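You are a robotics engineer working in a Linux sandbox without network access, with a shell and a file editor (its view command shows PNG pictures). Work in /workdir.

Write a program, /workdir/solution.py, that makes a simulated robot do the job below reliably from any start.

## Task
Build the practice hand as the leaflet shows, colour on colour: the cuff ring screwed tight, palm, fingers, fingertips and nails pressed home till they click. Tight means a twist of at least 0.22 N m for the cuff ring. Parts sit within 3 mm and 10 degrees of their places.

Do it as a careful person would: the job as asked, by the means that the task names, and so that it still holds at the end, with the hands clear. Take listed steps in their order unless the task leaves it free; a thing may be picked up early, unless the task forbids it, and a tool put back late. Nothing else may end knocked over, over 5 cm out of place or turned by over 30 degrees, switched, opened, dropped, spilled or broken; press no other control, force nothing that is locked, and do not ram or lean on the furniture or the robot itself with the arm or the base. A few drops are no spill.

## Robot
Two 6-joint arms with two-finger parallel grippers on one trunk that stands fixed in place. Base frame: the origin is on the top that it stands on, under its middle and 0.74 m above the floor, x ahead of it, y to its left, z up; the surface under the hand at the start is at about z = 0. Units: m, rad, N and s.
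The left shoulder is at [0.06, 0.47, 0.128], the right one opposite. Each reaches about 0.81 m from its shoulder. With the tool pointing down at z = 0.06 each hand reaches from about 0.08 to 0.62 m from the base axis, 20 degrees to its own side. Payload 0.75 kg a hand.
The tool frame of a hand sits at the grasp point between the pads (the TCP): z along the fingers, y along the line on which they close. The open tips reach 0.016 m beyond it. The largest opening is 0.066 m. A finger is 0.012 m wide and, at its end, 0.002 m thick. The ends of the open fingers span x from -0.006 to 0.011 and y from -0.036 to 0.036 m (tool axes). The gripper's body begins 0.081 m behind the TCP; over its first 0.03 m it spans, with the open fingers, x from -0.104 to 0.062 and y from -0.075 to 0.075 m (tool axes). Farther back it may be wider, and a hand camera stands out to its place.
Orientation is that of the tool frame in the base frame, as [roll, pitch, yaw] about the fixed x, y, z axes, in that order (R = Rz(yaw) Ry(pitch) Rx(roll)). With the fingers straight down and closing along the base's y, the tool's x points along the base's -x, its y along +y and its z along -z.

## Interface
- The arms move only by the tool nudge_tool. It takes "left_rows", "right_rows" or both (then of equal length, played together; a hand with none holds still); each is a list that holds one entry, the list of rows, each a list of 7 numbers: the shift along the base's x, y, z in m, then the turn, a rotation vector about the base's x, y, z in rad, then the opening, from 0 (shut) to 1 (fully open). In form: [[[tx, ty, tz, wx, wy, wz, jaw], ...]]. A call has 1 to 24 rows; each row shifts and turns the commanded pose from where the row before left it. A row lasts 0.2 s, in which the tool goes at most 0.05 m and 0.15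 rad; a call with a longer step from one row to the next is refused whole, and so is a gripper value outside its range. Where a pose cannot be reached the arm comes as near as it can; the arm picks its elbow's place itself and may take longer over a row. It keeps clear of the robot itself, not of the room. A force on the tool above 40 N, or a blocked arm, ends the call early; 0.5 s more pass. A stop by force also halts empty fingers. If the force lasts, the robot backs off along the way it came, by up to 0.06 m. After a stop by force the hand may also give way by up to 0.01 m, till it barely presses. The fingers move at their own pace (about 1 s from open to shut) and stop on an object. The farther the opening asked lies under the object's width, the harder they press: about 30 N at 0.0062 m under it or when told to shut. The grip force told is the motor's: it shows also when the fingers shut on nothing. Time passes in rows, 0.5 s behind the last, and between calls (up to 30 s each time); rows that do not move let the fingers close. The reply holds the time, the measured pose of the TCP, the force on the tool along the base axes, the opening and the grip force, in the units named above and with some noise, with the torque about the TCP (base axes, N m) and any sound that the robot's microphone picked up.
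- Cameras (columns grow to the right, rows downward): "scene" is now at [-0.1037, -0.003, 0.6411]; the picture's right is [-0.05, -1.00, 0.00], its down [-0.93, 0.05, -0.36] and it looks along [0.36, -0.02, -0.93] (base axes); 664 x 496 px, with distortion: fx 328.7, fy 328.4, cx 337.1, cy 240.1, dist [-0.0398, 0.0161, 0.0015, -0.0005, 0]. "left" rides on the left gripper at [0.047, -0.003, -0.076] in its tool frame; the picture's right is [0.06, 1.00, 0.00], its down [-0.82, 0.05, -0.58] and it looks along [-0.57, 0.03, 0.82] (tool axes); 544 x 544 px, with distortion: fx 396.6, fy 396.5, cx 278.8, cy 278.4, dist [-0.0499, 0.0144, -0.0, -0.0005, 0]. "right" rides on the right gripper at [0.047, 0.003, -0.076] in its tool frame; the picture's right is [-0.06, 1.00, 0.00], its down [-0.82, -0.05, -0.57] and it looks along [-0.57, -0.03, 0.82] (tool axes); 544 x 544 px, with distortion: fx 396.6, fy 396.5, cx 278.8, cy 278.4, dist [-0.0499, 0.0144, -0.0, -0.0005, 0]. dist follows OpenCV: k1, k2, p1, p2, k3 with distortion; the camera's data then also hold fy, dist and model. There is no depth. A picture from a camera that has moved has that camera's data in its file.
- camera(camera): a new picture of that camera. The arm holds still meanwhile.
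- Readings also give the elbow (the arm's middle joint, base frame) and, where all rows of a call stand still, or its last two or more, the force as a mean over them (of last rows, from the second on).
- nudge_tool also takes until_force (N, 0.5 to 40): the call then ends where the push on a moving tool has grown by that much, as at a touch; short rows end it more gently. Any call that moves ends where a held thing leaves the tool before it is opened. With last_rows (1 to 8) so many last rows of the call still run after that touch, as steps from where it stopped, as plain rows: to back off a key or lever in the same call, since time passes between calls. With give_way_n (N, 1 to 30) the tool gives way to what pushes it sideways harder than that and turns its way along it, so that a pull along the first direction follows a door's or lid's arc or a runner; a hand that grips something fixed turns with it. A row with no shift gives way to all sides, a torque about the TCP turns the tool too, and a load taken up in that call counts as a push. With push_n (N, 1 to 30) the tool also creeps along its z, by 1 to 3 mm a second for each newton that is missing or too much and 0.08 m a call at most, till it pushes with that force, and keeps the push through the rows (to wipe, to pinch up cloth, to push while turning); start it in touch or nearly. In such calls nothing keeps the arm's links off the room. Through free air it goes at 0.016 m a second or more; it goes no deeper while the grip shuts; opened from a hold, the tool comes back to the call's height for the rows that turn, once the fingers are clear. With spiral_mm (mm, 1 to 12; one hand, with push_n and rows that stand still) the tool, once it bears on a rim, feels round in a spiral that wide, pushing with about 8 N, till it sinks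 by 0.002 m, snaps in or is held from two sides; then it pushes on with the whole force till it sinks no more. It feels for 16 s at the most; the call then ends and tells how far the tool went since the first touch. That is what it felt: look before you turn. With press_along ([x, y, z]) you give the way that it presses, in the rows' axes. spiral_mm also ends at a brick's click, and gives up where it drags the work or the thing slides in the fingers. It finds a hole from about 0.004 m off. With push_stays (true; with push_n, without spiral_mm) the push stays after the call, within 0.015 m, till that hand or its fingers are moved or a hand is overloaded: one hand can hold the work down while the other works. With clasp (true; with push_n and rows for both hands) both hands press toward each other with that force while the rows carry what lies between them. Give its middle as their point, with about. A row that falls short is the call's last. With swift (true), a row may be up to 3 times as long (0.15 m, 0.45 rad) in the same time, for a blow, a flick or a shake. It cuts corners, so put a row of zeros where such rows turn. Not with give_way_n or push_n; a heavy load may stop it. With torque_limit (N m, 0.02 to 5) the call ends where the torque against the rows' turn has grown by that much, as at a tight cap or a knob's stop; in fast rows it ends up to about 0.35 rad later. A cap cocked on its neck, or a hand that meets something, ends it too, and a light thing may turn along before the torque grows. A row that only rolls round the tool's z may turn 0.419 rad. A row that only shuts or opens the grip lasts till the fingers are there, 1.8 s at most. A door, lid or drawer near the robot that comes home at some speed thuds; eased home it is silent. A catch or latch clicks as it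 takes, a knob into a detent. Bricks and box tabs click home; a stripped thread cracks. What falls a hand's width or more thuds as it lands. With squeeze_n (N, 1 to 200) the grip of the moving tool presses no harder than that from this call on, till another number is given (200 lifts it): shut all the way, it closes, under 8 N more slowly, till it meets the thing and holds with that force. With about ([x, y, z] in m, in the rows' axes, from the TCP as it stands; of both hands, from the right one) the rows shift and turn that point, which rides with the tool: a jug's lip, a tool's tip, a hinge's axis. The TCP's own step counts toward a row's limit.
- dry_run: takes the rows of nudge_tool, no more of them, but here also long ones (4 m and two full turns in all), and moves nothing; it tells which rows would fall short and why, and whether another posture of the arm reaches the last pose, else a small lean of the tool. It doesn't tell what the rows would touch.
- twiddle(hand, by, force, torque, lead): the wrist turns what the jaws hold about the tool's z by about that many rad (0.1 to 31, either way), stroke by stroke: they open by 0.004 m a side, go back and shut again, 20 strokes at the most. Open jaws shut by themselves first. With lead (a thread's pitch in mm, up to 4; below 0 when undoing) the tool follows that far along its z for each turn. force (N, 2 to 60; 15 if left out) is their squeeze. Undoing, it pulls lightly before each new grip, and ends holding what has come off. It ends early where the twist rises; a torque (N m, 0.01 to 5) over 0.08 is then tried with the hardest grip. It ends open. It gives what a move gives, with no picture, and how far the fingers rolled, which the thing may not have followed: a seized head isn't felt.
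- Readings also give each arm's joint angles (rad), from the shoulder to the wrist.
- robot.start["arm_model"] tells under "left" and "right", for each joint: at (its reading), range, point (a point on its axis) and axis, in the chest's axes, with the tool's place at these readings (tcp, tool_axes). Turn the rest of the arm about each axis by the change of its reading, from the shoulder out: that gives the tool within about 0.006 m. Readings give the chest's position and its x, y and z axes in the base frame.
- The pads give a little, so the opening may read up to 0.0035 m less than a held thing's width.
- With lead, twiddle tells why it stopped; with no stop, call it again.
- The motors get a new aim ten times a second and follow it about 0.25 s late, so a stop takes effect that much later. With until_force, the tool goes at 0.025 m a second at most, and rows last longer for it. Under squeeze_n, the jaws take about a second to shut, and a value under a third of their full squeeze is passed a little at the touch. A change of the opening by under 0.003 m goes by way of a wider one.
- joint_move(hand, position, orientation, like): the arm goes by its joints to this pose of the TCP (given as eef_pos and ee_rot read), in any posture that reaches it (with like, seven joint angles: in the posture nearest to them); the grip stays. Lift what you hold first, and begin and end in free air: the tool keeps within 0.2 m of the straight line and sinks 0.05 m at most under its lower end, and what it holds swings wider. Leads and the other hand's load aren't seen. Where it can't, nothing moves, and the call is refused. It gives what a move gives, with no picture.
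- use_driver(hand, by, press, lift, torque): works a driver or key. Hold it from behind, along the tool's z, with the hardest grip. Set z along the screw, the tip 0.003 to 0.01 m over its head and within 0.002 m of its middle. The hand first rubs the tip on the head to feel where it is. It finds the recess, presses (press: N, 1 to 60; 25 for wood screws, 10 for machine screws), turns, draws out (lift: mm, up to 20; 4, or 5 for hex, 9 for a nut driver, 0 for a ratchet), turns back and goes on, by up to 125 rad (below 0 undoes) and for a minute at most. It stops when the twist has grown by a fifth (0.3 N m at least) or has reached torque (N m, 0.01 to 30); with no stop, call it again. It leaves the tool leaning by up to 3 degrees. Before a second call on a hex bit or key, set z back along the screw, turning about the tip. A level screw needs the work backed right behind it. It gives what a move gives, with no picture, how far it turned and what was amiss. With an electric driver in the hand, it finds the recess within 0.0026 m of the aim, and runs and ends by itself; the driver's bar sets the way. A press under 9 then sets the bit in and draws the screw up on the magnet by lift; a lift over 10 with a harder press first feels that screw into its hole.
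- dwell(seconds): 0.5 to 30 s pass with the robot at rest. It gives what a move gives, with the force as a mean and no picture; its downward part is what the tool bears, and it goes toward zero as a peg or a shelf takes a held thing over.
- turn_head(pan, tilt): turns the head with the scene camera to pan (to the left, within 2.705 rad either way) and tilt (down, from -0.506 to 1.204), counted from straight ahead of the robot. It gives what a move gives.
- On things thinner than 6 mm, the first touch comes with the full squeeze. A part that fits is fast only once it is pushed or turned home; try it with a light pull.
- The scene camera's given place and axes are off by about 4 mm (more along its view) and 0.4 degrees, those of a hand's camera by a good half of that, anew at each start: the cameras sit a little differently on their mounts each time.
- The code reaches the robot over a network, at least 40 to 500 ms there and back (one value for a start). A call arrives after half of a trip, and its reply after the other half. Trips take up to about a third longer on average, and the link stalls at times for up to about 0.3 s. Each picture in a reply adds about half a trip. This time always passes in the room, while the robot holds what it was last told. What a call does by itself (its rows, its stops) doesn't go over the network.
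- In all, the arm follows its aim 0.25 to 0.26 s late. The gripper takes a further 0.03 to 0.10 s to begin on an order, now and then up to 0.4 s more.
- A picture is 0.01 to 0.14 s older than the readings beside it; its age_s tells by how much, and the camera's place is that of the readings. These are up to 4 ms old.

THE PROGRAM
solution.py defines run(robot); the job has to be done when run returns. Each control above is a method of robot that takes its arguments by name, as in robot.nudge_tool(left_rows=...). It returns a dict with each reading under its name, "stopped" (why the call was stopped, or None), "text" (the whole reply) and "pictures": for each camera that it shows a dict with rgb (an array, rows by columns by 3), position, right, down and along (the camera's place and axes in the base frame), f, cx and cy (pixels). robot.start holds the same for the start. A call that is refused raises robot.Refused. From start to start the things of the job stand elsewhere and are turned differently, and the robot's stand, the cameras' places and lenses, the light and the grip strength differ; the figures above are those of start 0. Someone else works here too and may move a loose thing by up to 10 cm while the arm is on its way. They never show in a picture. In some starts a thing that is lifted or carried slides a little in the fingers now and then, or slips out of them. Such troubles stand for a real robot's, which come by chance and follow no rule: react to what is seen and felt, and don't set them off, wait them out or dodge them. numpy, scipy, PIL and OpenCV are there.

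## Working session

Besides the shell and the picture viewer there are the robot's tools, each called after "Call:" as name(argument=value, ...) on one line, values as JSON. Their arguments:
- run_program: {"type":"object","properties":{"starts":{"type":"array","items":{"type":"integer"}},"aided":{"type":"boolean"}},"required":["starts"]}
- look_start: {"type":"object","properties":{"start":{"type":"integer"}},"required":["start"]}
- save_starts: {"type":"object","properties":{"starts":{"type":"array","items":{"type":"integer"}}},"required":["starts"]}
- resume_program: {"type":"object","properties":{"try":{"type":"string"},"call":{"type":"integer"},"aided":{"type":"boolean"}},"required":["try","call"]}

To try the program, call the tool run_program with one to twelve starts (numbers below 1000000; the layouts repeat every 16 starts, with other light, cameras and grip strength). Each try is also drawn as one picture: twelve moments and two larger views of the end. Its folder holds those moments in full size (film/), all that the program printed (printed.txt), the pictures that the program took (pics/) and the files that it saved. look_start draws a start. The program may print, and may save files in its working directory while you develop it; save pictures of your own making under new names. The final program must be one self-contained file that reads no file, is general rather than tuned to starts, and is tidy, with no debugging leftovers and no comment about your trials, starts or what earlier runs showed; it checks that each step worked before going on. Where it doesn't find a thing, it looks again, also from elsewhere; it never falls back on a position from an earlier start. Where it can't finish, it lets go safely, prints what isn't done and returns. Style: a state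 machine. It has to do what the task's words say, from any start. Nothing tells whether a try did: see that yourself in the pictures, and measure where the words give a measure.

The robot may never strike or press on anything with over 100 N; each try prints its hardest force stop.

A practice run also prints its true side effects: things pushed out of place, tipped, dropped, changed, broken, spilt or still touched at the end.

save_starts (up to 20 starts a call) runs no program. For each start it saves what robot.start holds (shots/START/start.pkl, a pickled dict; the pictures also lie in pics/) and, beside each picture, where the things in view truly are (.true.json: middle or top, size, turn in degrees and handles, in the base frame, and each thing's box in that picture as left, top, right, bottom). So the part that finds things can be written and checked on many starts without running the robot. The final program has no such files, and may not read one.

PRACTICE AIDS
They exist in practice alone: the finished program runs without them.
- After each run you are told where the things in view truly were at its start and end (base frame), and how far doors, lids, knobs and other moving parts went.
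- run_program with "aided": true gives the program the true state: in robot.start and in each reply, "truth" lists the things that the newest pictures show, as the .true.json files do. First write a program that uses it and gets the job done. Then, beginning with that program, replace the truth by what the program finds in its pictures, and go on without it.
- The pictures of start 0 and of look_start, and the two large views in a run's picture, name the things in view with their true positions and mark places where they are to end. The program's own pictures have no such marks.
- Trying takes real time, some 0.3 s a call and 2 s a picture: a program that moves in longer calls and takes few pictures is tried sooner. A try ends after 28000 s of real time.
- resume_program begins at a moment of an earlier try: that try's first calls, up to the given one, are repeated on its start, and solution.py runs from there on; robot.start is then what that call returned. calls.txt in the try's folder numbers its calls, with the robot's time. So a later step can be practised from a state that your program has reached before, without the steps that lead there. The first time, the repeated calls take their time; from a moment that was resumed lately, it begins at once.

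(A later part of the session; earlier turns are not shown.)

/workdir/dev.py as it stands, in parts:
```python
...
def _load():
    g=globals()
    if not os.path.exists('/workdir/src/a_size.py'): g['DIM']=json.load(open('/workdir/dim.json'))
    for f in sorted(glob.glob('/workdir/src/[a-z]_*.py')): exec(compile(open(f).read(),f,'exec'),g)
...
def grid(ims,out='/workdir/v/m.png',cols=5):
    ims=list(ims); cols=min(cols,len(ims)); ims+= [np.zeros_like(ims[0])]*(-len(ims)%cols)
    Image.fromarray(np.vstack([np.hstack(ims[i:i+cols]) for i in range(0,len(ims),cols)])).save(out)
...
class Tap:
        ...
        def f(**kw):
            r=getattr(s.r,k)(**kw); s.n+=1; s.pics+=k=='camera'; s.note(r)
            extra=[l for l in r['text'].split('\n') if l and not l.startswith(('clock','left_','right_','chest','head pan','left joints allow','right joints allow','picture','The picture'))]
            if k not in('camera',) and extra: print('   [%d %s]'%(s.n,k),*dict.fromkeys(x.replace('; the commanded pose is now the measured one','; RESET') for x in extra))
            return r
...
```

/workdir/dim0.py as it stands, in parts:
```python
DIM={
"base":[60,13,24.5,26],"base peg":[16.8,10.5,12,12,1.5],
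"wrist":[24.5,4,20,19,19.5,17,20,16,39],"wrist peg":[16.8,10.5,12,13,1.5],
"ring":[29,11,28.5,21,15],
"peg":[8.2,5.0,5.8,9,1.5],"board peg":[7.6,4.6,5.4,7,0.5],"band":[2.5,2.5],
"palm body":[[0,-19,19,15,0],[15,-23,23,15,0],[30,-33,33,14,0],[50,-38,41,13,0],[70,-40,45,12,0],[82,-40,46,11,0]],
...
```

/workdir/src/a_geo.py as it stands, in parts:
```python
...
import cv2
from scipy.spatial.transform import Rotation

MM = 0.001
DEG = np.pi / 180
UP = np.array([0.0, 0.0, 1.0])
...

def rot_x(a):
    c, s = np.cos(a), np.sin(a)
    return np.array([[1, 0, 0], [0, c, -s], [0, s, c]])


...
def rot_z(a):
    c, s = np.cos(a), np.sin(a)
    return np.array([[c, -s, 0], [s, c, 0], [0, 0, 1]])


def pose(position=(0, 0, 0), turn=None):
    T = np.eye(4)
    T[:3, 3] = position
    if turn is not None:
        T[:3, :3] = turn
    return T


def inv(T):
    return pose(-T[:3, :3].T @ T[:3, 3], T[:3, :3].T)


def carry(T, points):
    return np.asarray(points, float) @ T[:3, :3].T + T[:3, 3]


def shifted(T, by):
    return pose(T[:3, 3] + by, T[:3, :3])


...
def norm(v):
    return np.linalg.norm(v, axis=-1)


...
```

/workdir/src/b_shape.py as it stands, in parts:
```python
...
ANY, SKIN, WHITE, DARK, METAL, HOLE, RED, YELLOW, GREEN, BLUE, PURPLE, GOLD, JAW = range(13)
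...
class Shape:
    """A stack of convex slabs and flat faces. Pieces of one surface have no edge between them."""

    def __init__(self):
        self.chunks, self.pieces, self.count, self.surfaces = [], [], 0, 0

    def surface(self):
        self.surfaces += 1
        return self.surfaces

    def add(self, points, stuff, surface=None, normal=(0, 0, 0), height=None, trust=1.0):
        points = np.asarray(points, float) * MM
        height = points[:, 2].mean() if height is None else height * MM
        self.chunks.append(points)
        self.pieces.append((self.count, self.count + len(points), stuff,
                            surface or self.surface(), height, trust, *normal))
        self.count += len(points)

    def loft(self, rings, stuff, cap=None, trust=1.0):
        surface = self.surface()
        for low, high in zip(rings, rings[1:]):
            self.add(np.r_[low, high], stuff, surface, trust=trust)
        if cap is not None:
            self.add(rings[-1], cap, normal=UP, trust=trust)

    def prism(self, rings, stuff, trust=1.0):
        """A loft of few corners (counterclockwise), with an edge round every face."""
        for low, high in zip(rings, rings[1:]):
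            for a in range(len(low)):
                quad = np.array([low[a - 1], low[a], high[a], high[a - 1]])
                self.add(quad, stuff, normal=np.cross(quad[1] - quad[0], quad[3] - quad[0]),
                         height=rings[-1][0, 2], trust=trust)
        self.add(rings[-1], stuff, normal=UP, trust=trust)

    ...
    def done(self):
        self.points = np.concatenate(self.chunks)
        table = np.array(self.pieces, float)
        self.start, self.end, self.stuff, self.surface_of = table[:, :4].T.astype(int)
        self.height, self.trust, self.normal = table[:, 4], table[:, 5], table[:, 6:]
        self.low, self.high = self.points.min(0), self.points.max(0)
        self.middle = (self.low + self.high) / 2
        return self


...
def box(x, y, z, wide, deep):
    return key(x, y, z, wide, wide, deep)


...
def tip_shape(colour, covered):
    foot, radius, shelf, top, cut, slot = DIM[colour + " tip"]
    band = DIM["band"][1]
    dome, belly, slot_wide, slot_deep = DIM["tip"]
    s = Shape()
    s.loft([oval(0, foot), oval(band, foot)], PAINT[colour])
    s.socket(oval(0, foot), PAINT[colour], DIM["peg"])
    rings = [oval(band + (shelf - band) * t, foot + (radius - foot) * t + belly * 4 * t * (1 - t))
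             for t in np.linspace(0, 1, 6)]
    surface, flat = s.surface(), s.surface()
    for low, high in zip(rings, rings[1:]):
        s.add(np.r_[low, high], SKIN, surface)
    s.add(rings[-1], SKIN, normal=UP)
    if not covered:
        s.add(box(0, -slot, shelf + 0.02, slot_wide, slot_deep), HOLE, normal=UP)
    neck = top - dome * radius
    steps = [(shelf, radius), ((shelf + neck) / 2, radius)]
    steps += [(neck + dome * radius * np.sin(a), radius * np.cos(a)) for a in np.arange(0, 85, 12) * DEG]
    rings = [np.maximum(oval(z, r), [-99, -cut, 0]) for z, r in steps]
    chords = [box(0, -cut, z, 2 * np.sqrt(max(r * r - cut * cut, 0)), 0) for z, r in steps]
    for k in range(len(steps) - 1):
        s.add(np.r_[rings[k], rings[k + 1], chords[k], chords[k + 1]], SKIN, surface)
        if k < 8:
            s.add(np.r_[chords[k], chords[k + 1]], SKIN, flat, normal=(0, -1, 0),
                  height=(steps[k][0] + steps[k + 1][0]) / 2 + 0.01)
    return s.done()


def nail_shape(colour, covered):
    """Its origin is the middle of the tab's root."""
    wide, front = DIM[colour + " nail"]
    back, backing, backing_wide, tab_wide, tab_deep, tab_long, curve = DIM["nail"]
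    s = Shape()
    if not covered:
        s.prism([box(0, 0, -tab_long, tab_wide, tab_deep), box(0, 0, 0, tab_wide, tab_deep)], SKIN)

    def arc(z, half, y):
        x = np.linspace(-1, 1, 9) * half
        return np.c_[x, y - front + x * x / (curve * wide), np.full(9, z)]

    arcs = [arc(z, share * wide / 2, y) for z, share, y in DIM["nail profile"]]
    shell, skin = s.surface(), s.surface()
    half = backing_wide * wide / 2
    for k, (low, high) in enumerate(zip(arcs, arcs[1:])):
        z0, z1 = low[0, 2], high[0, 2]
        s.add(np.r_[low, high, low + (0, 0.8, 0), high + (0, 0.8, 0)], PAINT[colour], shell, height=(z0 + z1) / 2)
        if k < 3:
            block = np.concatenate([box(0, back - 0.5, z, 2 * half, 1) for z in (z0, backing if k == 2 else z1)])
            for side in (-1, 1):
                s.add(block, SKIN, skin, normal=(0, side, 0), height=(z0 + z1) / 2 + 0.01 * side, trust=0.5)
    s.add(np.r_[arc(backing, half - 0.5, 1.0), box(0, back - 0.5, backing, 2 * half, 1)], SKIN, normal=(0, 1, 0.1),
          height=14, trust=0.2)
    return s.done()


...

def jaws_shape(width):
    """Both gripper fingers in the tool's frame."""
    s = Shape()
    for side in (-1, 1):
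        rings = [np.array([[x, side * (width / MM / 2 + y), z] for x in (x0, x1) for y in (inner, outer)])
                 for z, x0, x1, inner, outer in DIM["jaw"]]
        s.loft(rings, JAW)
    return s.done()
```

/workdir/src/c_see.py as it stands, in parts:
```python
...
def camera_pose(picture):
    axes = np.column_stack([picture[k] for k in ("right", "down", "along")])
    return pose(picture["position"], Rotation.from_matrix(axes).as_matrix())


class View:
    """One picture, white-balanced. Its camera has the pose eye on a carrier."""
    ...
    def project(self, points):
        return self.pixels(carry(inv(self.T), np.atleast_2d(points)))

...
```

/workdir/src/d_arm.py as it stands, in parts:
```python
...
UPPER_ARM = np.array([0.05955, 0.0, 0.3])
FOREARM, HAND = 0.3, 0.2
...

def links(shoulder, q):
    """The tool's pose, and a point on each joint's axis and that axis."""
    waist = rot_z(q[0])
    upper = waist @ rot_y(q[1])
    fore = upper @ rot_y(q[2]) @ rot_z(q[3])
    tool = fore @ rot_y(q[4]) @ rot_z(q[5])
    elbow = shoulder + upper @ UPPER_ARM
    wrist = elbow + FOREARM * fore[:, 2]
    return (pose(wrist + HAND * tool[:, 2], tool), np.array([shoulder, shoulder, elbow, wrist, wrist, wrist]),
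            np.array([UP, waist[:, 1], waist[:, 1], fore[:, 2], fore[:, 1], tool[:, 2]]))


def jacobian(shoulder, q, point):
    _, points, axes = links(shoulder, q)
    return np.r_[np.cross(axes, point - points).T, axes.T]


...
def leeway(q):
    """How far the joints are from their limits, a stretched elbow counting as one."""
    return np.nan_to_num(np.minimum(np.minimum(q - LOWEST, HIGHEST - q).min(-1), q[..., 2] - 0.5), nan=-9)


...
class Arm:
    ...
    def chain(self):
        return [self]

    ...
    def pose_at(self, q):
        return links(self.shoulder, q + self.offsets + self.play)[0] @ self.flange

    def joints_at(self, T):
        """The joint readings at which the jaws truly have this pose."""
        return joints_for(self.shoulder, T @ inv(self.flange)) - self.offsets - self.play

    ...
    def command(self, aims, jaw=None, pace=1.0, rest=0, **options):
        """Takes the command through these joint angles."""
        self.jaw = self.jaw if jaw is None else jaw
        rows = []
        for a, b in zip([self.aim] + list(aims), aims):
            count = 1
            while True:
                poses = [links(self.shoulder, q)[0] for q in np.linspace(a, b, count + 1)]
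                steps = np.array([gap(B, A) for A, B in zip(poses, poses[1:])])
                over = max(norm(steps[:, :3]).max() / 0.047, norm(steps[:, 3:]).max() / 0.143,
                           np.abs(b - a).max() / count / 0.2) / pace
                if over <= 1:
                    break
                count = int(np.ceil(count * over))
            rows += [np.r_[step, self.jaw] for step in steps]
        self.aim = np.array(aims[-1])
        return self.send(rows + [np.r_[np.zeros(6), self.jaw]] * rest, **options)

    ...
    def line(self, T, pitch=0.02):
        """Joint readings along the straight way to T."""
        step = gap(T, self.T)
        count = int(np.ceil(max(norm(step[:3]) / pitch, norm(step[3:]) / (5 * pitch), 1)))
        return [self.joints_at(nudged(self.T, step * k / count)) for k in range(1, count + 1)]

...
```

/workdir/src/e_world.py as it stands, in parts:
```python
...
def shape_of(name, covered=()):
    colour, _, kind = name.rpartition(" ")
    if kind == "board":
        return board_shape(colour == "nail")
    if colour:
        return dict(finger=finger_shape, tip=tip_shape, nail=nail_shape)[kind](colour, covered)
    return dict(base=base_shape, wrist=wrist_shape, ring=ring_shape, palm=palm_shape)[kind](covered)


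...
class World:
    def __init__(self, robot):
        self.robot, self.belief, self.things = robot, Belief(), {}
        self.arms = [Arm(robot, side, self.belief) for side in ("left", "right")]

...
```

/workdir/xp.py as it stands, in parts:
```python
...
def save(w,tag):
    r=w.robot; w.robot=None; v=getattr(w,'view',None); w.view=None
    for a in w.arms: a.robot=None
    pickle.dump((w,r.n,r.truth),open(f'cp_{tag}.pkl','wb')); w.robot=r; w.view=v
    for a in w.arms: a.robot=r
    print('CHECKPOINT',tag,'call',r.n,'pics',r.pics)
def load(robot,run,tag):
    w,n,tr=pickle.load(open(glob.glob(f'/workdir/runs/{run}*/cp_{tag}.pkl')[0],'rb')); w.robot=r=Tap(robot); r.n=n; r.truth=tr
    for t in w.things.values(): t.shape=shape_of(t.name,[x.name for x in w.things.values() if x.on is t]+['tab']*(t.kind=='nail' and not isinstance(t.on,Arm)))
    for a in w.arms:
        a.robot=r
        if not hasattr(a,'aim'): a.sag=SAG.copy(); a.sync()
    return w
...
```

View /workdir/v/m.png

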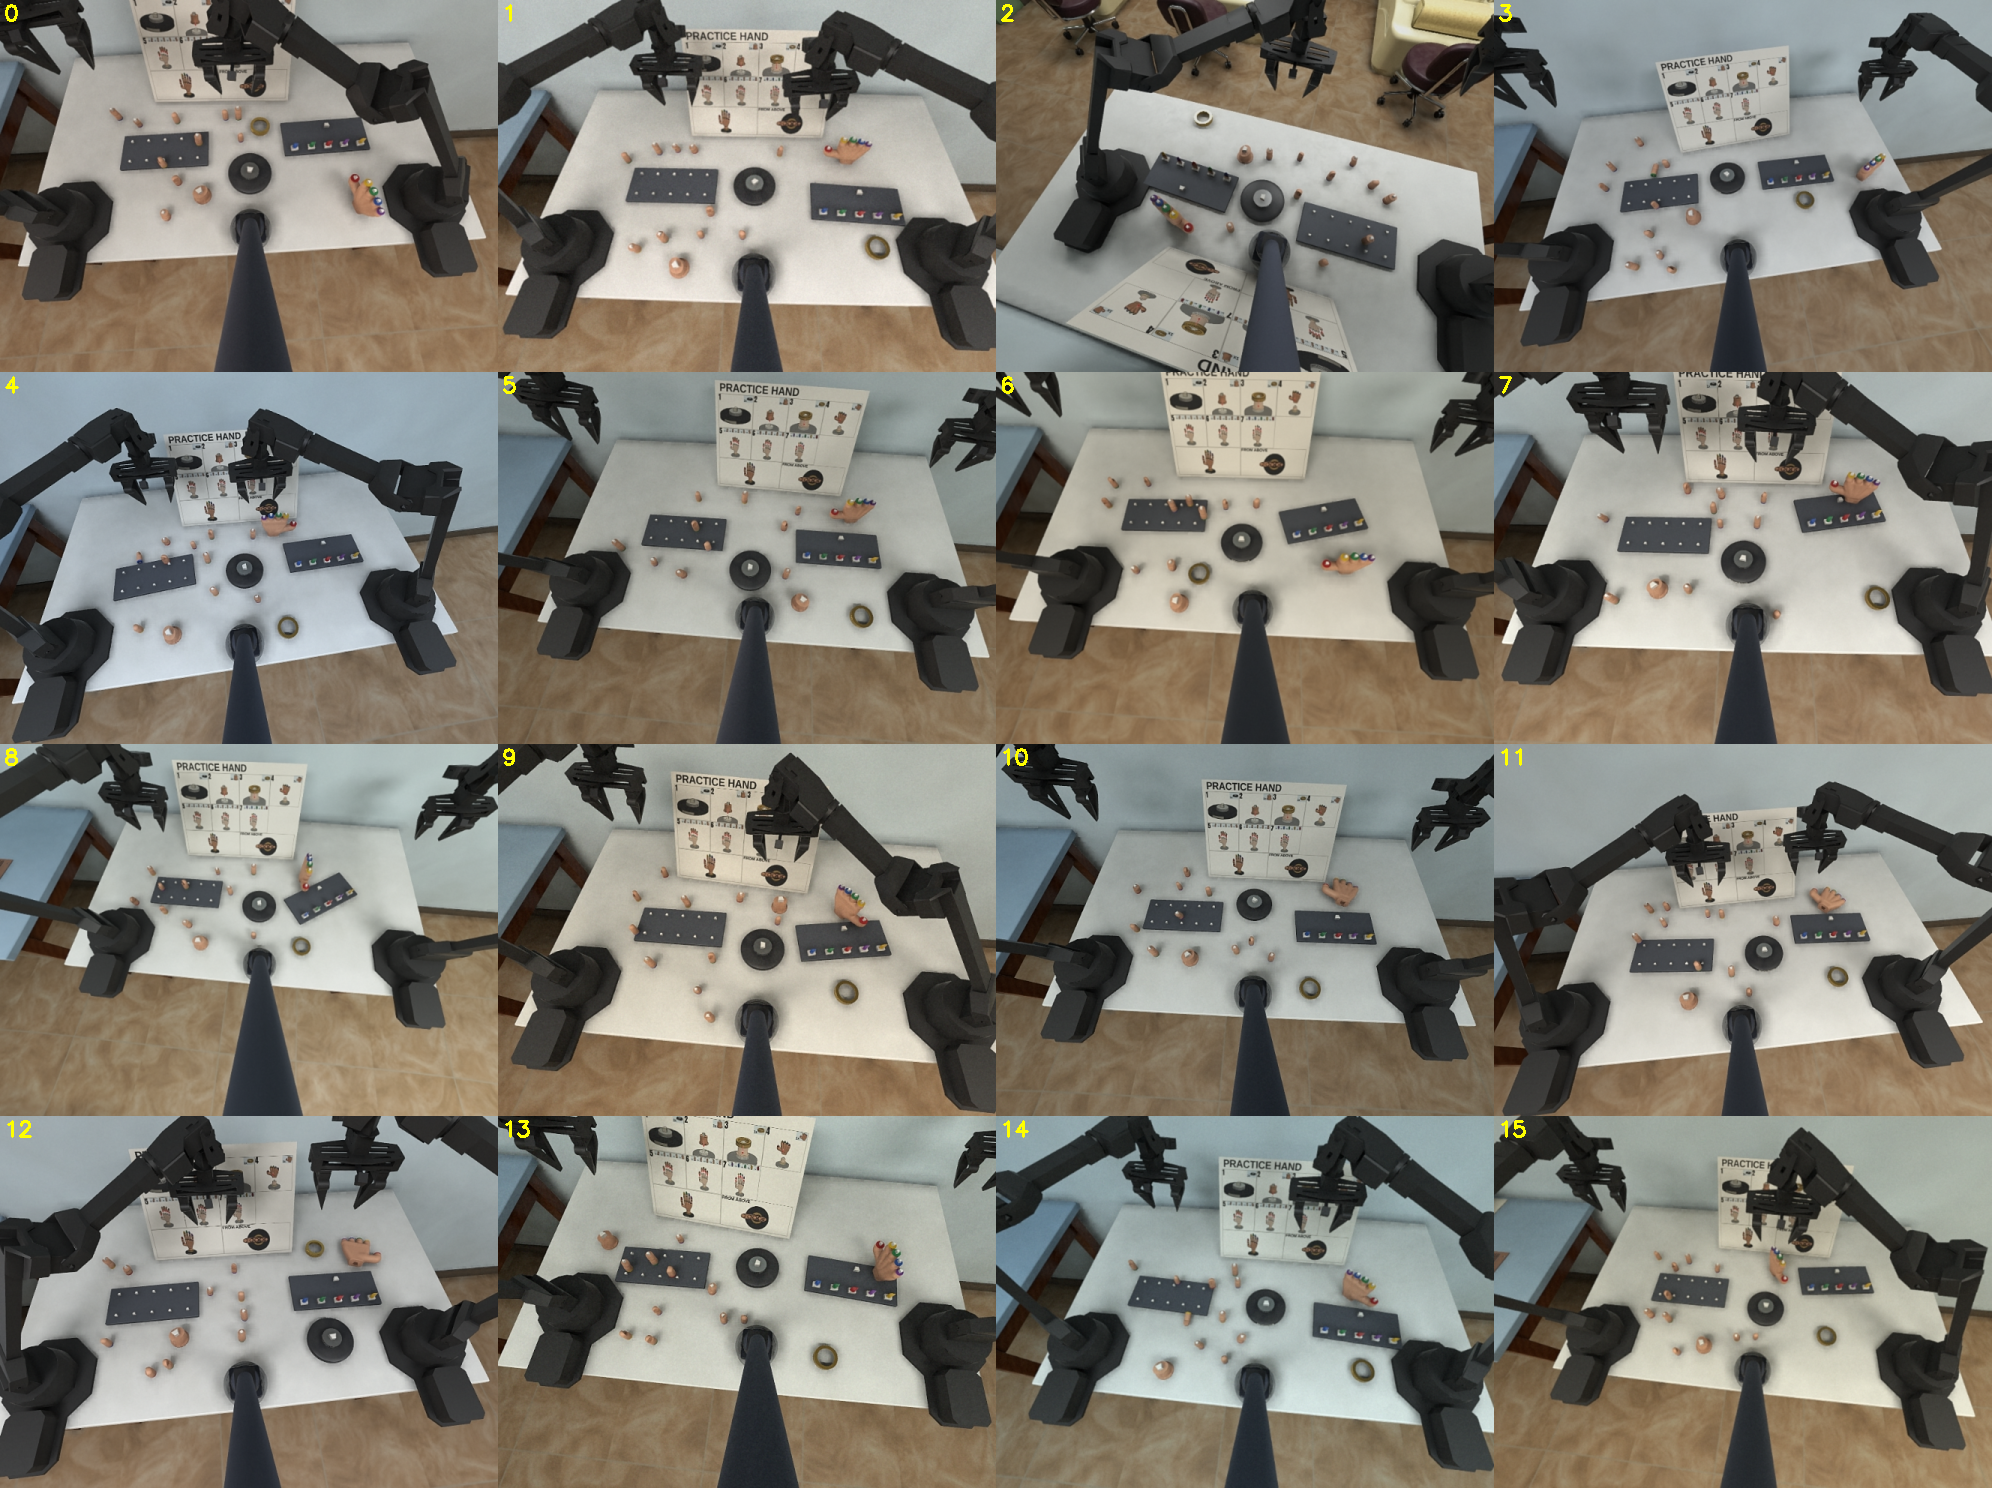

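```bash
cd /workdir; cat >> dev.py <<'E'
class Fixed:
    def __init__(s): s.T=np.eye(4)
def shot(s): return pickle.load(open(f'/workdir/shots/{s}/start.pkl','rb'))
def scene_view(pic): return View(pic,Fixed(),camera_pose(pic))
E
python3 -c "
from dev import *
ims=[]
for s,c in ((3,(308,135)),(5,(390,85)),(8,(322,90)),(10,(368,110))):
    im=shot(s)['pictures']['scene']['rgb']
    M=np.array([[4,0,500-4*c[0]],[0,4,380-4*c[1]]],float)
    o=cv2.warpAffine(im,M,(1000,760),flags=cv2.INTER_CUBIC)
    for u in range(0,664,20):
        x=int(4*u+M[0,2]); cv2.line(o,(x,0),(x,8),(255,0,0)); cv2.putText(o,str(u),(x-12,20),0,.4,(255,0,0))
    for v in range(0,496,20):
        y=int(4*v+M[1,2]); cv2.line(o,(0,y),(8,y),(255,0,0)); cv2.putText(o,str(v),(10,y+4),0,.4,(255,0,0))
    ims.append(o)
grid(ims,cols=2)
"
```

```text
(no output)
```

View /workdir/v/m.png

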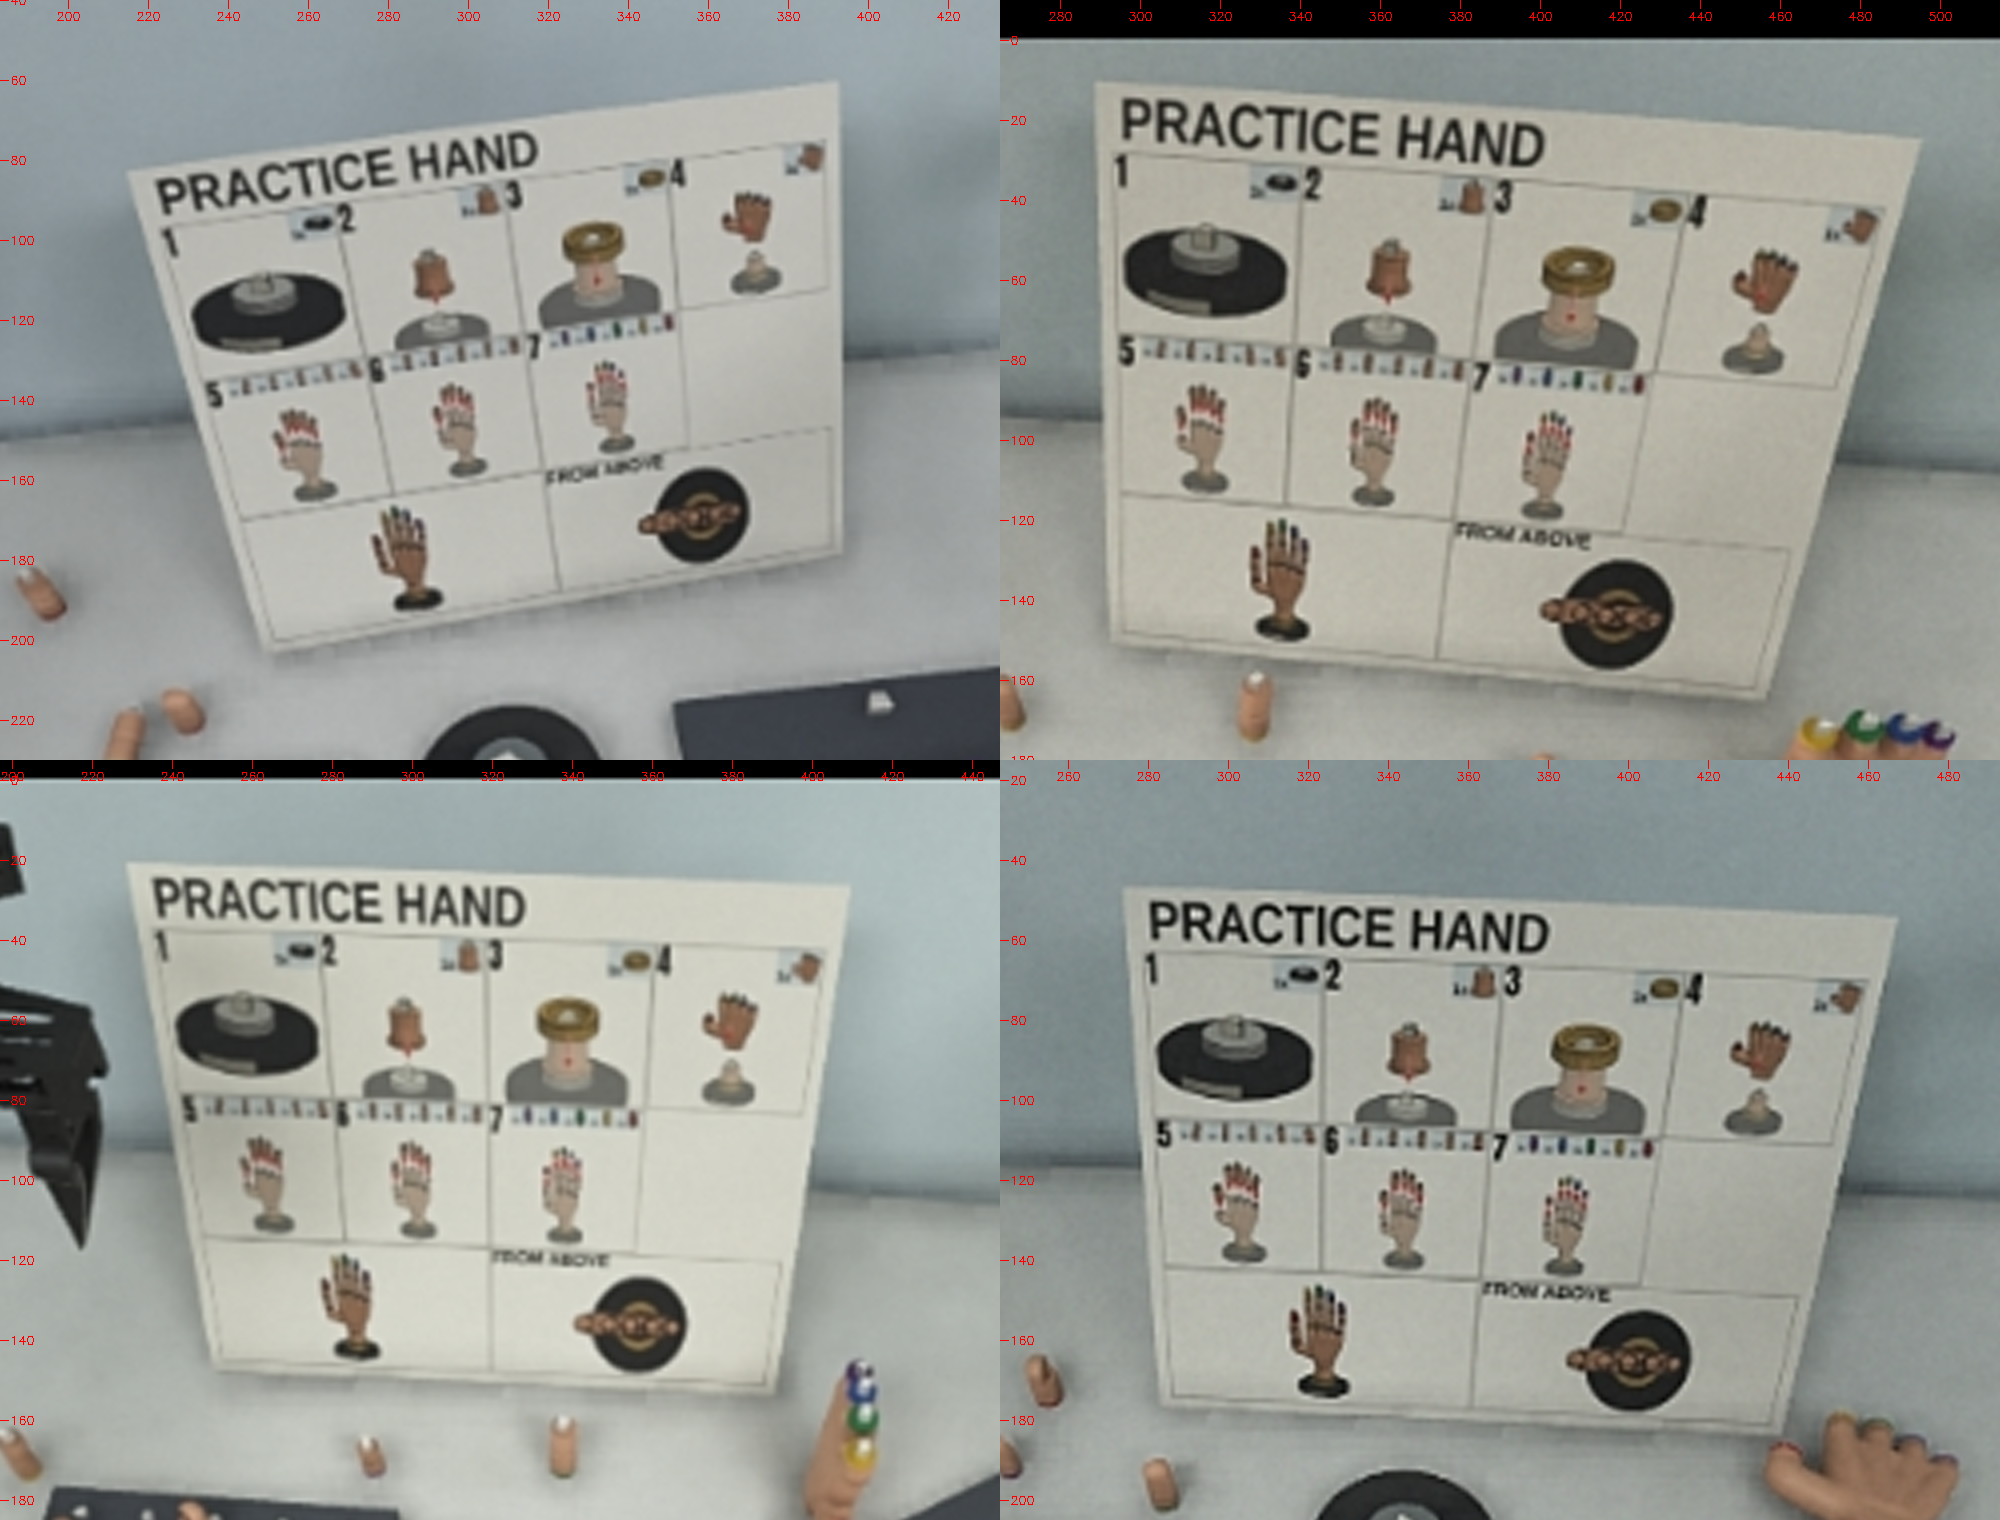

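```bash
cd /workdir; cat > t.py <<'E'
from dev import *
from scipy.optimize import least_squares
C={3:((308,135),[(270,655),(843,553),(839,81),(128,171)]),5:((390,85),[(110,643),(770,702),(922,139),(95,82)]),
8:((322,90),[(214,1369-760),(776,1393-760),(851,885-760),(127,863-760)]),10:((368,110),[(161,1405-760),(783,1434-760),(897,917-760),(123,887-760)])}
V={s:scene_view(shot(s)['pictures']['scene']) for s in C}
uv={s:(np.array(p)-[500,380])/4+c for s,(c,p) in C.items()}
def corners(w,h,l,p): return carry(pose([p[0],p[1],0],rot_z(p[2])@rot_x(-l)),[[-w/2,0,0],[w/2,0,0],[w/2,0,h],[-w/2,0,h]])
def res(x): return np.concatenate([(V[s].project(corners(*x[:3],x[3+3*k:6+3*k]))-uv[s]).ravel() for k,s in enumerate(C)])
r=least_squares(res,[.36,.27,.2]+[.45,0,-1.57]*4); print(r.x[:3]*[1e3,1e3,57.3],r.x[3:].reshape(4,3)*[1e3,1e3,57.3],np.std(r.fun))
w,h,l=r.x[:3]; ims=[]
for k,s in enumerate(C):
    p=r.x[3+3*k:6+3*k]; T=pose([p[0],p[1],0],rot_z(p[2])@rot_x(-l))
    X,Z=np.meshgrid(np.arange(-200,200)*MM,np.arange(360,-20,-1)*MM)
    m=V[s].project(carry(T,np.c_[X.ravel(),0*X.ravel(),Z.ravel()])).reshape(*X.shape,2).astype(np.float32)
    ims.append(cv2.remap(V[s].rgb,m,None,cv2.INTER_CUBIC))
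im=cv2.resize(np.clip(np.mean(ims,0),0,255).astype(np.uint8),None,fx=2,fy=2)
for x in range(-200,200,20): cv2.putText(im,str(x),(2*(x+200)-10,12),0,.35,(255,0,0)); cv2.line(im,(2*(x+200),14),(2*(x+200),22),(255,0,0))
for z in range(0,360,20): cv2.putText(im,str(z),(10,2*(360-z)+4),0,.35,(255,0,0)); cv2.line(im,(0,2*(360-z)),(8,2*(360-z)),(255,0,0))
Image.fromarray(im).save('v/m.png')
E
python3 t.py
```

```text
[424.59 302.59  30.13] [[427.67 -39.52 -84.8 ]
 [443.17 -52.07 -91.98]
 [426.54 105.17 -87.75]
 [412.25 -39.75 -90.76]] 0.5468034140586403
```

View /workdir/v/m.png

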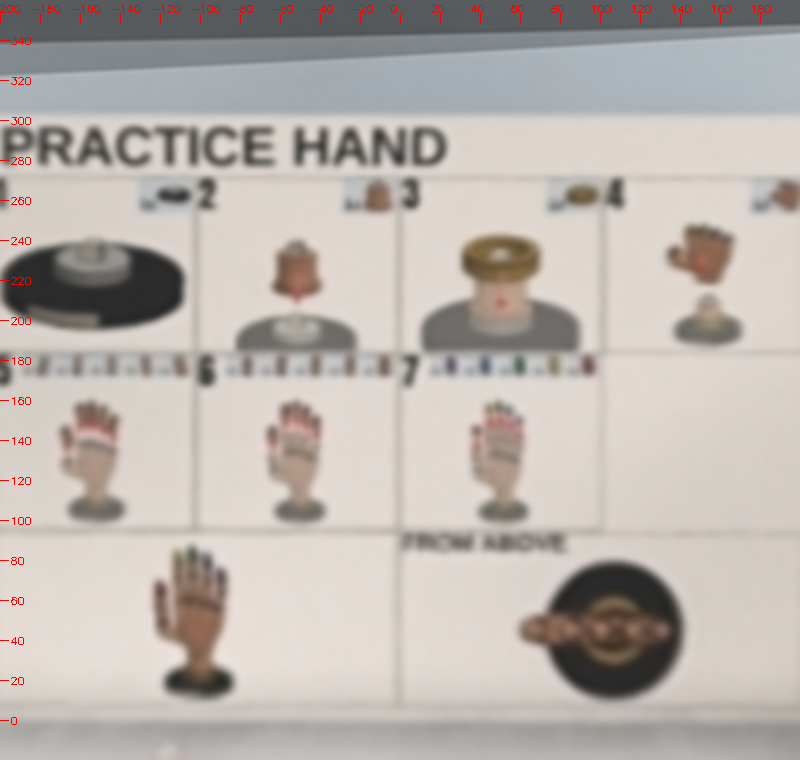

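```bash
cd /workdir; python3 - <<'E'
import re
p='src/a_geo.py'; s=open(p).read()
a=s.index('def rot_x'); b=s.index('def inv(')
s=s[:a]+'''def rot_about(axis, angle):
    i, j = (axis + 1) % 3, (axis + 2) % 3
    R = np.zeros(np.shape(angle) + (3, 3))
    R[..., axis, axis] = 1
    R[..., i, i] = R[..., j, j] = np.cos(angle)
    R[..., j, i], R[..., i, j] = np.sin(angle), -np.sin(angle)
    return R


def rot_x(angle):
    return rot_about(0, angle)


def rot_y(angle):
    return rot_about(1, angle)


def rot_z(angle):
    return rot_about(2, angle)


def pose(position=(0, 0, 0), turn=np.eye(3)):
    """One pose, or many."""
    T = np.zeros(np.broadcast_shapes(np.shape(position)[:-1], turn.shape[:-2]) + (4, 4))
    T[..., :3, :3], T[..., :3, 3], T[..., 3, 3] = turn, position, 1
    return T


'''+s[b:]
s=s.replace('''    return np.asarray(points, float) @ T[:3, :3].T + T[:3, 3]''','''    points = np.asarray(points, float)
    return points @ np.swapaxes(T[..., :3, :3], -1, -2) + (T[:3, 3] if T.ndim == 2 else T[..., None, :3, 3])''')
s=s.replace('return pose(T[:3, 3] + by, T[:3, :3])','return pose(T[..., :3, 3] + by, T[..., :3, :3])')
s=s.replace('from scipy.spatial.transform import Rotation','from scipy.sparse.csgraph import dijkstra\nfrom scipy.spatial.transform import Rotation')
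open(p,'w').write(s)

p='src/d_arm.py'; s=open(p).read()
a=s.index('def links('); b=s.index('def jacobian(')
s=s[:a]+'''def links(shoulder, q):
    """The tool's pose, and a point on each joint's axis and that axis."""
    waist = rot_z(q[..., 0])
    upper = waist @ rot_y(q[..., 1])
    fore = upper @ rot_y(q[..., 2]) @ rot_z(q[..., 3])
    tool = fore @ rot_y(q[..., 4]) @ rot_z(q[..., 5])
    elbow = shoulder + upper @ UPPER_ARM
    wrist = elbow + FOREARM * fore[..., 2]
    root = shoulder + 0 * elbow
    return (pose(wrist + HAND * tool[..., 2], tool), np.stack([root, root, elbow, wrist, wrist, wrist], -2),
            np.stack([waist[..., 2], waist[..., 1], waist[..., 1], fore[..., 2], fore[..., 1], tool[..., 2]], -2))


'''+s[b:]
s=s.replace("poses = [links(self.shoulder, q)[0] for q in np.linspace(a, b, count + 1)]","poses = links(self.shoulder, np.linspace(a, b, count + 1))[0]")
open(p,'w').write(s)

p='src/b_shape.py'; s=open(p).read()
s=s.replace('''    """A stack of convex slabs and flat faces. Pieces of one surface have no edge between them."""

    def __init__(self):
        self.chunks, self.pieces, self.count, self.surfaces = [], [], 0, 0
''','''    """A stack of convex slabs and flat faces. Pieces of one surface have no edge between them.
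    For keeping clear of it there are coarser blocks: middle, half sizes and the corners' radius."""

    def __init__(self):
        self.chunks, self.pieces, self.blocks, self.count, self.surfaces = [], [], [], 0, 0

    def block(self, rings, rounded):
        first = 0
        for k in range(1, len(rings)):
            if k == len(rings) - 1 or abs(rings[k][0, 2] - rings[first][0, 2]) >= 14:
                points = np.concatenate(rings[first:k + 1]) * MM
                half = np.ptp(points, axis=0) / 2
                self.blocks.append(np.r_[points.min(0) + half, half, half[:2].min() * rounded])
                first = k
''')
s=s.replace('''        surface = self.surface()
        for low, high in zip(rings, rings[1:]):
            self.add(np.r_[low, high], stuff, surface, trust=trust)''','''        surface = self.surface()
        self.block(rings, 1)
        for low, high in zip(rings, rings[1:]):
            self.add(np.r_[low, high], stuff, surface, trust=trust)''')
s=s.replace('''every face."""
        for low''','''every face."""
        self.block(rings, 0)
        for low''')
s=s.replace('''        self.middle = (self.low + self.high) / 2
''','''        self.middle = (self.low + self.high) / 2
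        self.blocks = np.array(self.blocks)
''')
s=s.replace('''    surface, flat = s.surface(), s.surface()
''','''    surface, flat = s.surface(), s.surface()
    s.block([rings[0], rings[-1]], 1)
''')
s=s.replace('''    chords = [box(0, -cut, z''','''    s.block(rings[:4], 0.8)
    s.block(rings[3:], 1)
    chords = [box(0, -cut, z''')
s=s.replace('''    half = backing_wide * wide / 2
''','''    half = backing_wide * wide / 2
    s.block([arcs[0], np.concatenate(arcs)], 0.5)
''')
s=s.replace('''def jaws_shape(width):''','''def leaflet_shape():
    wide, high, lean = DIM["leaflet"]
    s = Shape()
    s.prism([box(0, 4, z, wide, 8) for z in (0, high)], WHITE, trust=0)
    return s.done()


def jaws_shape(width):''')
open(p,'w').write(s)
import json
d=json.load(open('dim.json')); d['leaflet']=[424,302,30]; json.dump(d,open('dim.json','w'))
p='src/e_world.py'; s=open(p).read()
s=s.replace('''    colour, _, kind = name.rpartition(" ")
    if kind == "board":''','''    colour, _, kind = name.rpartition(" ")
    if kind == "leaflet":
        return leaflet_shape()
    if kind == "board":''')
open(p,'w').write(s)
E
cat > src/f_space.py <<'E'
# ---------------------------------------------------------------- keeping clear

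PLENTY = 0.03           # room beyond this is not measured
WIDE_BERTH = 0.016      # the room kept while travelling
POLE = pose([-0.08, 0, 0.25], rot_y(-19.9 * DEG)), (0.027, 0.027, 0.42)


def packed(x0, x1, y0, y1, z0, z1, radius=16):
    """Balls (middle, radius) that fill a box."""
    axes = [np.linspace(a + 0.8 * radius, b - 0.8 * radius, int(np.ceil((b - a) / (1.7 * radius))))
            for a, b in ((x0, x1), (y0, y1), (z0, z1))]
    middles = np.stack(np.meshgrid(*axes), -1).reshape(-1, 3)
    return np.c_[middles, np.full(len(middles), radius)] * MM


GRIPPER = np.r_[packed(-30, 26, -75, 75, -111, -84), packed(33, 60, -20, 20, -110, -74),
                packed(-102, -50, -24, 24, -136, -88), packed(-60, -20, -20, 20, -150, -110, 24),
                np.array([(0, 0, z, 36) for z in (-130, -160, -195)]) * MM]
JAW_DEPTHS = (15.6, 10, 4, -3, -10, -19, -29, -40, -52, -66)


def jaw_points(width):
    table = np.array(DIM["jaw"])
    points = []
    for z in JAW_DEPTHS:
        x0, x1, inner, outer = (np.interp(-z, -table[:, 0], column) for column in table.T[1:])
        points += [(x, side * (width / MM / 2 + y), z) for side in (-1, 1)
                   for x in (x0, (x0 + x1) / 2, x1) for y in (inner, outer)]
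    return np.array(points) * MM


def limb_balls(joints):
    """Middles and radii of balls along the upper arm and the forearm."""
    shoulder, elbow, wrist = (joints[..., k, None, :] for k in (0, 2, 3))
    up, out = np.array([0.55, 0.75, 1.0])[:, None], np.arange(1, 8)[:, None] / 8
    return (np.concatenate([shoulder + up * (elbow - shoulder), elbow + out * (wrist - elbow)], -2),
            np.array([45, 45, 62, 50, 36, 36, 38, 40, 38, 40]) * MM)


def from_segment(points, a, b):
    t = np.clip(((points - a) * (b - a)).sum(-1) / ((b - a) ** 2).sum(-1), 0, 1)
    return norm(points - a - t[..., None] * (b - a))


def blocks_of(shape, T):
    return [(T @ pose(block[:3]), block[3:6], block[6]) for block in shape.blocks]


def post(x, y, radius, low, high):
    return pose([x, y, (low + high) / 2]), (radius, radius, (high - low) / 2), radius


class Obstacles:
    """Blocks with rounded upright edges, each given by its pose, half sizes and that radius."""

    def __init__(self, blocks):
        T = np.array([block[0] for block in blocks])
        half, self.radius = np.array([block[1] for block in blocks]), np.array([block[2] for block in blocks])
        self.turn, self.core = T[:, :3, :3], half - self.radius[:, None] * (1, 1, 0)
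        self.origin = np.einsum("ki,kij->kj", T[:, :3, 3], self.turn)
        extent = np.einsum("kij,kj->ki", np.abs(self.turn), half)
        self.low, self.high = T[:, :3, 3] - extent, T[:, :3, 3] + extent

    def room(self, points, radii, plenty=PLENTY):
        """For each set of balls, the least gap to a block."""
        reach = np.max(radii) + plenty
        near = (points.min(1)[:, None] - reach < self.high) & (points.max(1)[:, None] + reach > self.low)
        room, pairs = np.full(len(points), plenty), np.argwhere(near.all(-1))
        for start in range(0, len(pairs), 1000):
            n, k = pairs[start:start + 1000].T
            x, y, z = np.moveaxis(np.abs(points[n] @ self.turn[k] - self.origin[k, None]) - self.core[k, None], -1, 0)
            flat = outside(x, y) - self.radius[k, None]
            np.minimum.at(room, n, (outside(flat, z) - radii).min(1))
        return room

    def hand_room(self, T, widths):
        room = self.room(carry(T, GRIPPER[:, :3]), GRIPPER[:, 3] + 0.004)
        for width in widths:
            room = np.minimum(room, self.room(carry(T, jaw_points(width)), 0.001))
        return room


def outside(a, b):
    return np.sqrt(np.maximum(a, 0) ** 2 + np.maximum(b, 0) ** 2) + np.minimum(np.maximum(a, b), 0)


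def furniture(world):
    """The table, the camera's pole and the arms' feet."""
    blocks = [(pose([0.2, 0, -0.1]), (2, 2, 0.1), 0), (*POLE, POLE[1][0]), post(0, 0, 0.052, 0, 0.05)]
    for arm in world.arms:
        x, y, _ = arm.shoulder
        blocks += [post(x, y, 0.108, 0, 0.02), post(x, y, 0.072, 0, 0.165),
                   (pose([x - 0.12, y, 0.035]), (0.09, 0.055, 0.035), 0.01)]
    return blocks


class Space(Obstacles):
    """The room that one arm has, with what it holds, among all but the things left out."""

    def __init__(self, world, arm, leave_out=(), more=(), load=None):
        self.arm, self.load = arm, None
        blocks = furniture(world) + list(more) + world.strangers
        for thing in world.things.values():
            if thing not in leave_out and arm not in thing.chain():
                blocks += blocks_of(thing.shape, thing.place)
        for other in world.arms:
            if other is not arm:
                middles, radii = limb_balls(links(other.shoulder, other.q)[1])
                balls = np.r_[np.c_[middles, radii], np.c_[carry(other.T, GRIPPER[:, :3]), GRIPPER[:, 3]],
                              [np.r_[carry(other.T, (0, 0, -0.035)), 0.055]]]
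                blocks += [post(x, y, r, z - r, z + r) for x, y, z, r in balls]
        super().__init__(blocks)
        if load is not None:
            points = carry(load.T, load.shape.points)
            self.load = points[np.unique(np.round(points / 0.008), axis=0, return_index=True)[1]]

    def room_at(self, q, widths):
        """The room at each of these joint readings, with the jaws open by each of the widths."""
        arm = self.arm
        T, joints, _ = links(arm.shoulder, q + arm.offsets)
        T = T @ arm.flange
        middles, radii = limb_balls(joints)
        room = np.minimum(self.hand_room(T, widths), self.room(middles, radii + 0.004))
        if self.load is not None:
            room = np.minimum(room, self.room(carry(T, self.load), 0.001))
        balls, radii = carry(T, GRIPPER[:-3, :3]), GRIPPER[:-3, 3]
        shoulder, elbow, wrist = (joints[:, k, None] for k in (0, 2, 3))
        own = np.minimum(from_segment(balls, shoulder, elbow) - 0.045, from_segment(balls, elbow, wrist) - 0.036)
        return np.minimum(room, 3 * (own - radii).min(1))

    def strain(self, poses, widths):
        """How awkward each way is: it leads through the poses in the first axis. Infinite if there is none."""
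        shape = poses[0].shape[:-2]
        q = self.arm.joints_at(np.reshape(poses, (len(poses), -1, 4, 4)))
        free = leeway(q).min(0)
        room = np.where((free > 0.02) & (np.ptp(q, axis=0).max(-1) < 1.2), PLENTY, -1)
        for stage in q:
            left = room > 0
            if left.any():
                room[left] = np.minimum(room[left], self.room_at(stage[left], widths))
        cost = pinch(room) + 1.5 * np.clip(1 - free / 0.25, 0, 1) ** 2 + 0.4 * np.sin(np.nan_to_num(q[0, :, 3])) ** 2
        return cost.reshape(shape)

    def clear(self, a, b, width, ends=()):
        """Whether the way from a to b keeps a wide berth, or a narrower one near the tight ends."""
        q = np.linspace(a, b, int(sweep(a, b) / 0.014) + 2)
        needed = np.full(len(q), WIDE_BERTH)
        for end, room in ends:
            needed = np.minimum(needed, room - 0.002 + 0.08 * sweep(q, end))
        return (self.room_at(q, [width]) >= needed).all()

    def route(self, start, goal, width):
        """Joint readings that lead from start to goal round everything, or None."""
        ends = list(zip((start, goal), self.room_at(np.array([start, goal]), [width])))
        if self.clear(start, goal, width, ends):
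            return [goal]
        random, nodes = np.random.default_rng(0), []
        for q in (start, goal):
            T = self.arm.pose_at(q)
            nodes += [self.arm.joints_at(shifted(T, far * (share * UP - (1 - share) * T[:3, 2])))
                      for far in (0.03, 0.07, 0.12, 0.2) for share in (0, 0.5, 1)]
            nodes += [np.r_[q[0], lift, elbow, q[3:]] for lift, elbow in ((-0.5, 1.7), (-0.1, 1.2), (-0.8, 1.5))]
        for count in (30, 150):
            nodes = np.array(nodes)
            nodes = nodes[leeway(nodes) > 0]
            a, b = nodes[random.integers(len(nodes), size=(2, count))]
            nodes = np.r_[nodes, a + random.random((count, 6)) * (b - a) + random.normal(size=(count, 6)) * 0.12]
            nodes = nodes[leeway(nodes) > 0]
            path = self.search(np.r_[[start, goal], nodes[self.room_at(nodes, [width]) > 0.3 * WIDE_BERTH]], width, ends)
            if path:
                return path
        return None

    def search(self, nodes, width, ends):
        """The shortest way from the first node to the second; links are checked only once they are wanted."""
        lengths, checked = sweep(nodes[:, None], nodes) + 0.08, set()
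        for _ in range(250):
            before = dijkstra(lengths, indices=1, return_predecessors=True)[1]
            if before[0] < 0:
                break
            path = [0]
            while path[-1] != 1:
                path.append(before[path[-1]])
            for a, b in zip(path, path[1:]):
                if (a, b) not in checked and not self.clear(nodes[a], nodes[b], width, ends):
                    lengths[a, b] = lengths[b, a] = np.inf
                    break
                checked.add((a, b))
            else:
                return list(nodes[path[1:]])
        return None


def pinch(room):
    return np.where(room > 0, 3 * np.clip(1 - room / 0.007, 0, 1) ** 2 + 0.4 * np.clip(1 - room / 0.02, 0, 1), np.inf)


def sweep(a, b):
    """Roughly how far the hand's farthest point goes between two sets of joint angles."""
    return norm((a - b) * (0.55, 0.55, 0.45, 0.2, 0.22, 0.11))
E
sed -i 's/self.robot, self.belief, self.things = robot, Belief(), {}/self.robot, self.belief, self.things, self.strangers = robot, Belief(), {}, []/' src/e_world.py
cat >> dev.py <<'E'
class Dummy:
    def __init__(s,start): s.start=start
E
cat > t.py <<'E'
from dev import *
ims=[]
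for s,c in ((1,(330,150)),(4,(300,140)),(2,(330,130)),(9,(480,200))):
    st=shot(s); w=World(Dummy(st)); v=scene_view(st['pictures']['scene'])
    k=2.4; M=np.array([[k,0,500-k*c[0]],[0,k,330-k*c[1]]],float)
    o=cv2.warpAffine(np.clip(v.rgb*1.6,0,255).astype(np.uint8),M,(1000,660),flags=cv2.INTER_CUBIC)
    for a in w.arms:
        m,r=limb_balls(links(a.shoulder,a.q)[1]); B=np.r_[np.c_[m,r],np.c_[carry(a.T,GRIPPER[:,:3]),GRIPPER[:,3]],np.c_[carry(a.T,jaw_points(a.width)),np.zeros(120)+.0005]]
        for b in B:
            x=carry(inv(v.T),b[:3]); uv=v.project(b[:3])[0]@M[:,:2].T+M[:,2]
            cv2.circle(o,tuple(int(t) for t in uv),int(k*v.f[0]*b[3]/x[2])+1,(0,255,0),1,cv2.LINE_AA)
    for T,h,r in furniture(w)[1:]:
        for z in np.linspace(-h[2],h[2],2 if h[2]<.2 else 9):
            a_=np.linspace(0,6.283,60); P=np.c_[np.sign(np.cos(a_))*(h[0]-r)+r*np.cos(a_),np.sign(np.sin(a_))*(h[1]-r)+r*np.sin(a_),a_*0+z]
            if carry(inv(v.T)@T,P)[:,2].min()>.05: cv2.polylines(o,[(v.project(carry(T,P))@M[:,:2].T+M[:,2]).astype(np.int32)],True,(255,0,0))
    ims.append(o)
grid(ims,cols=2); print(len(GRIPPER))
E
python3 t.py
```

```text
34
```

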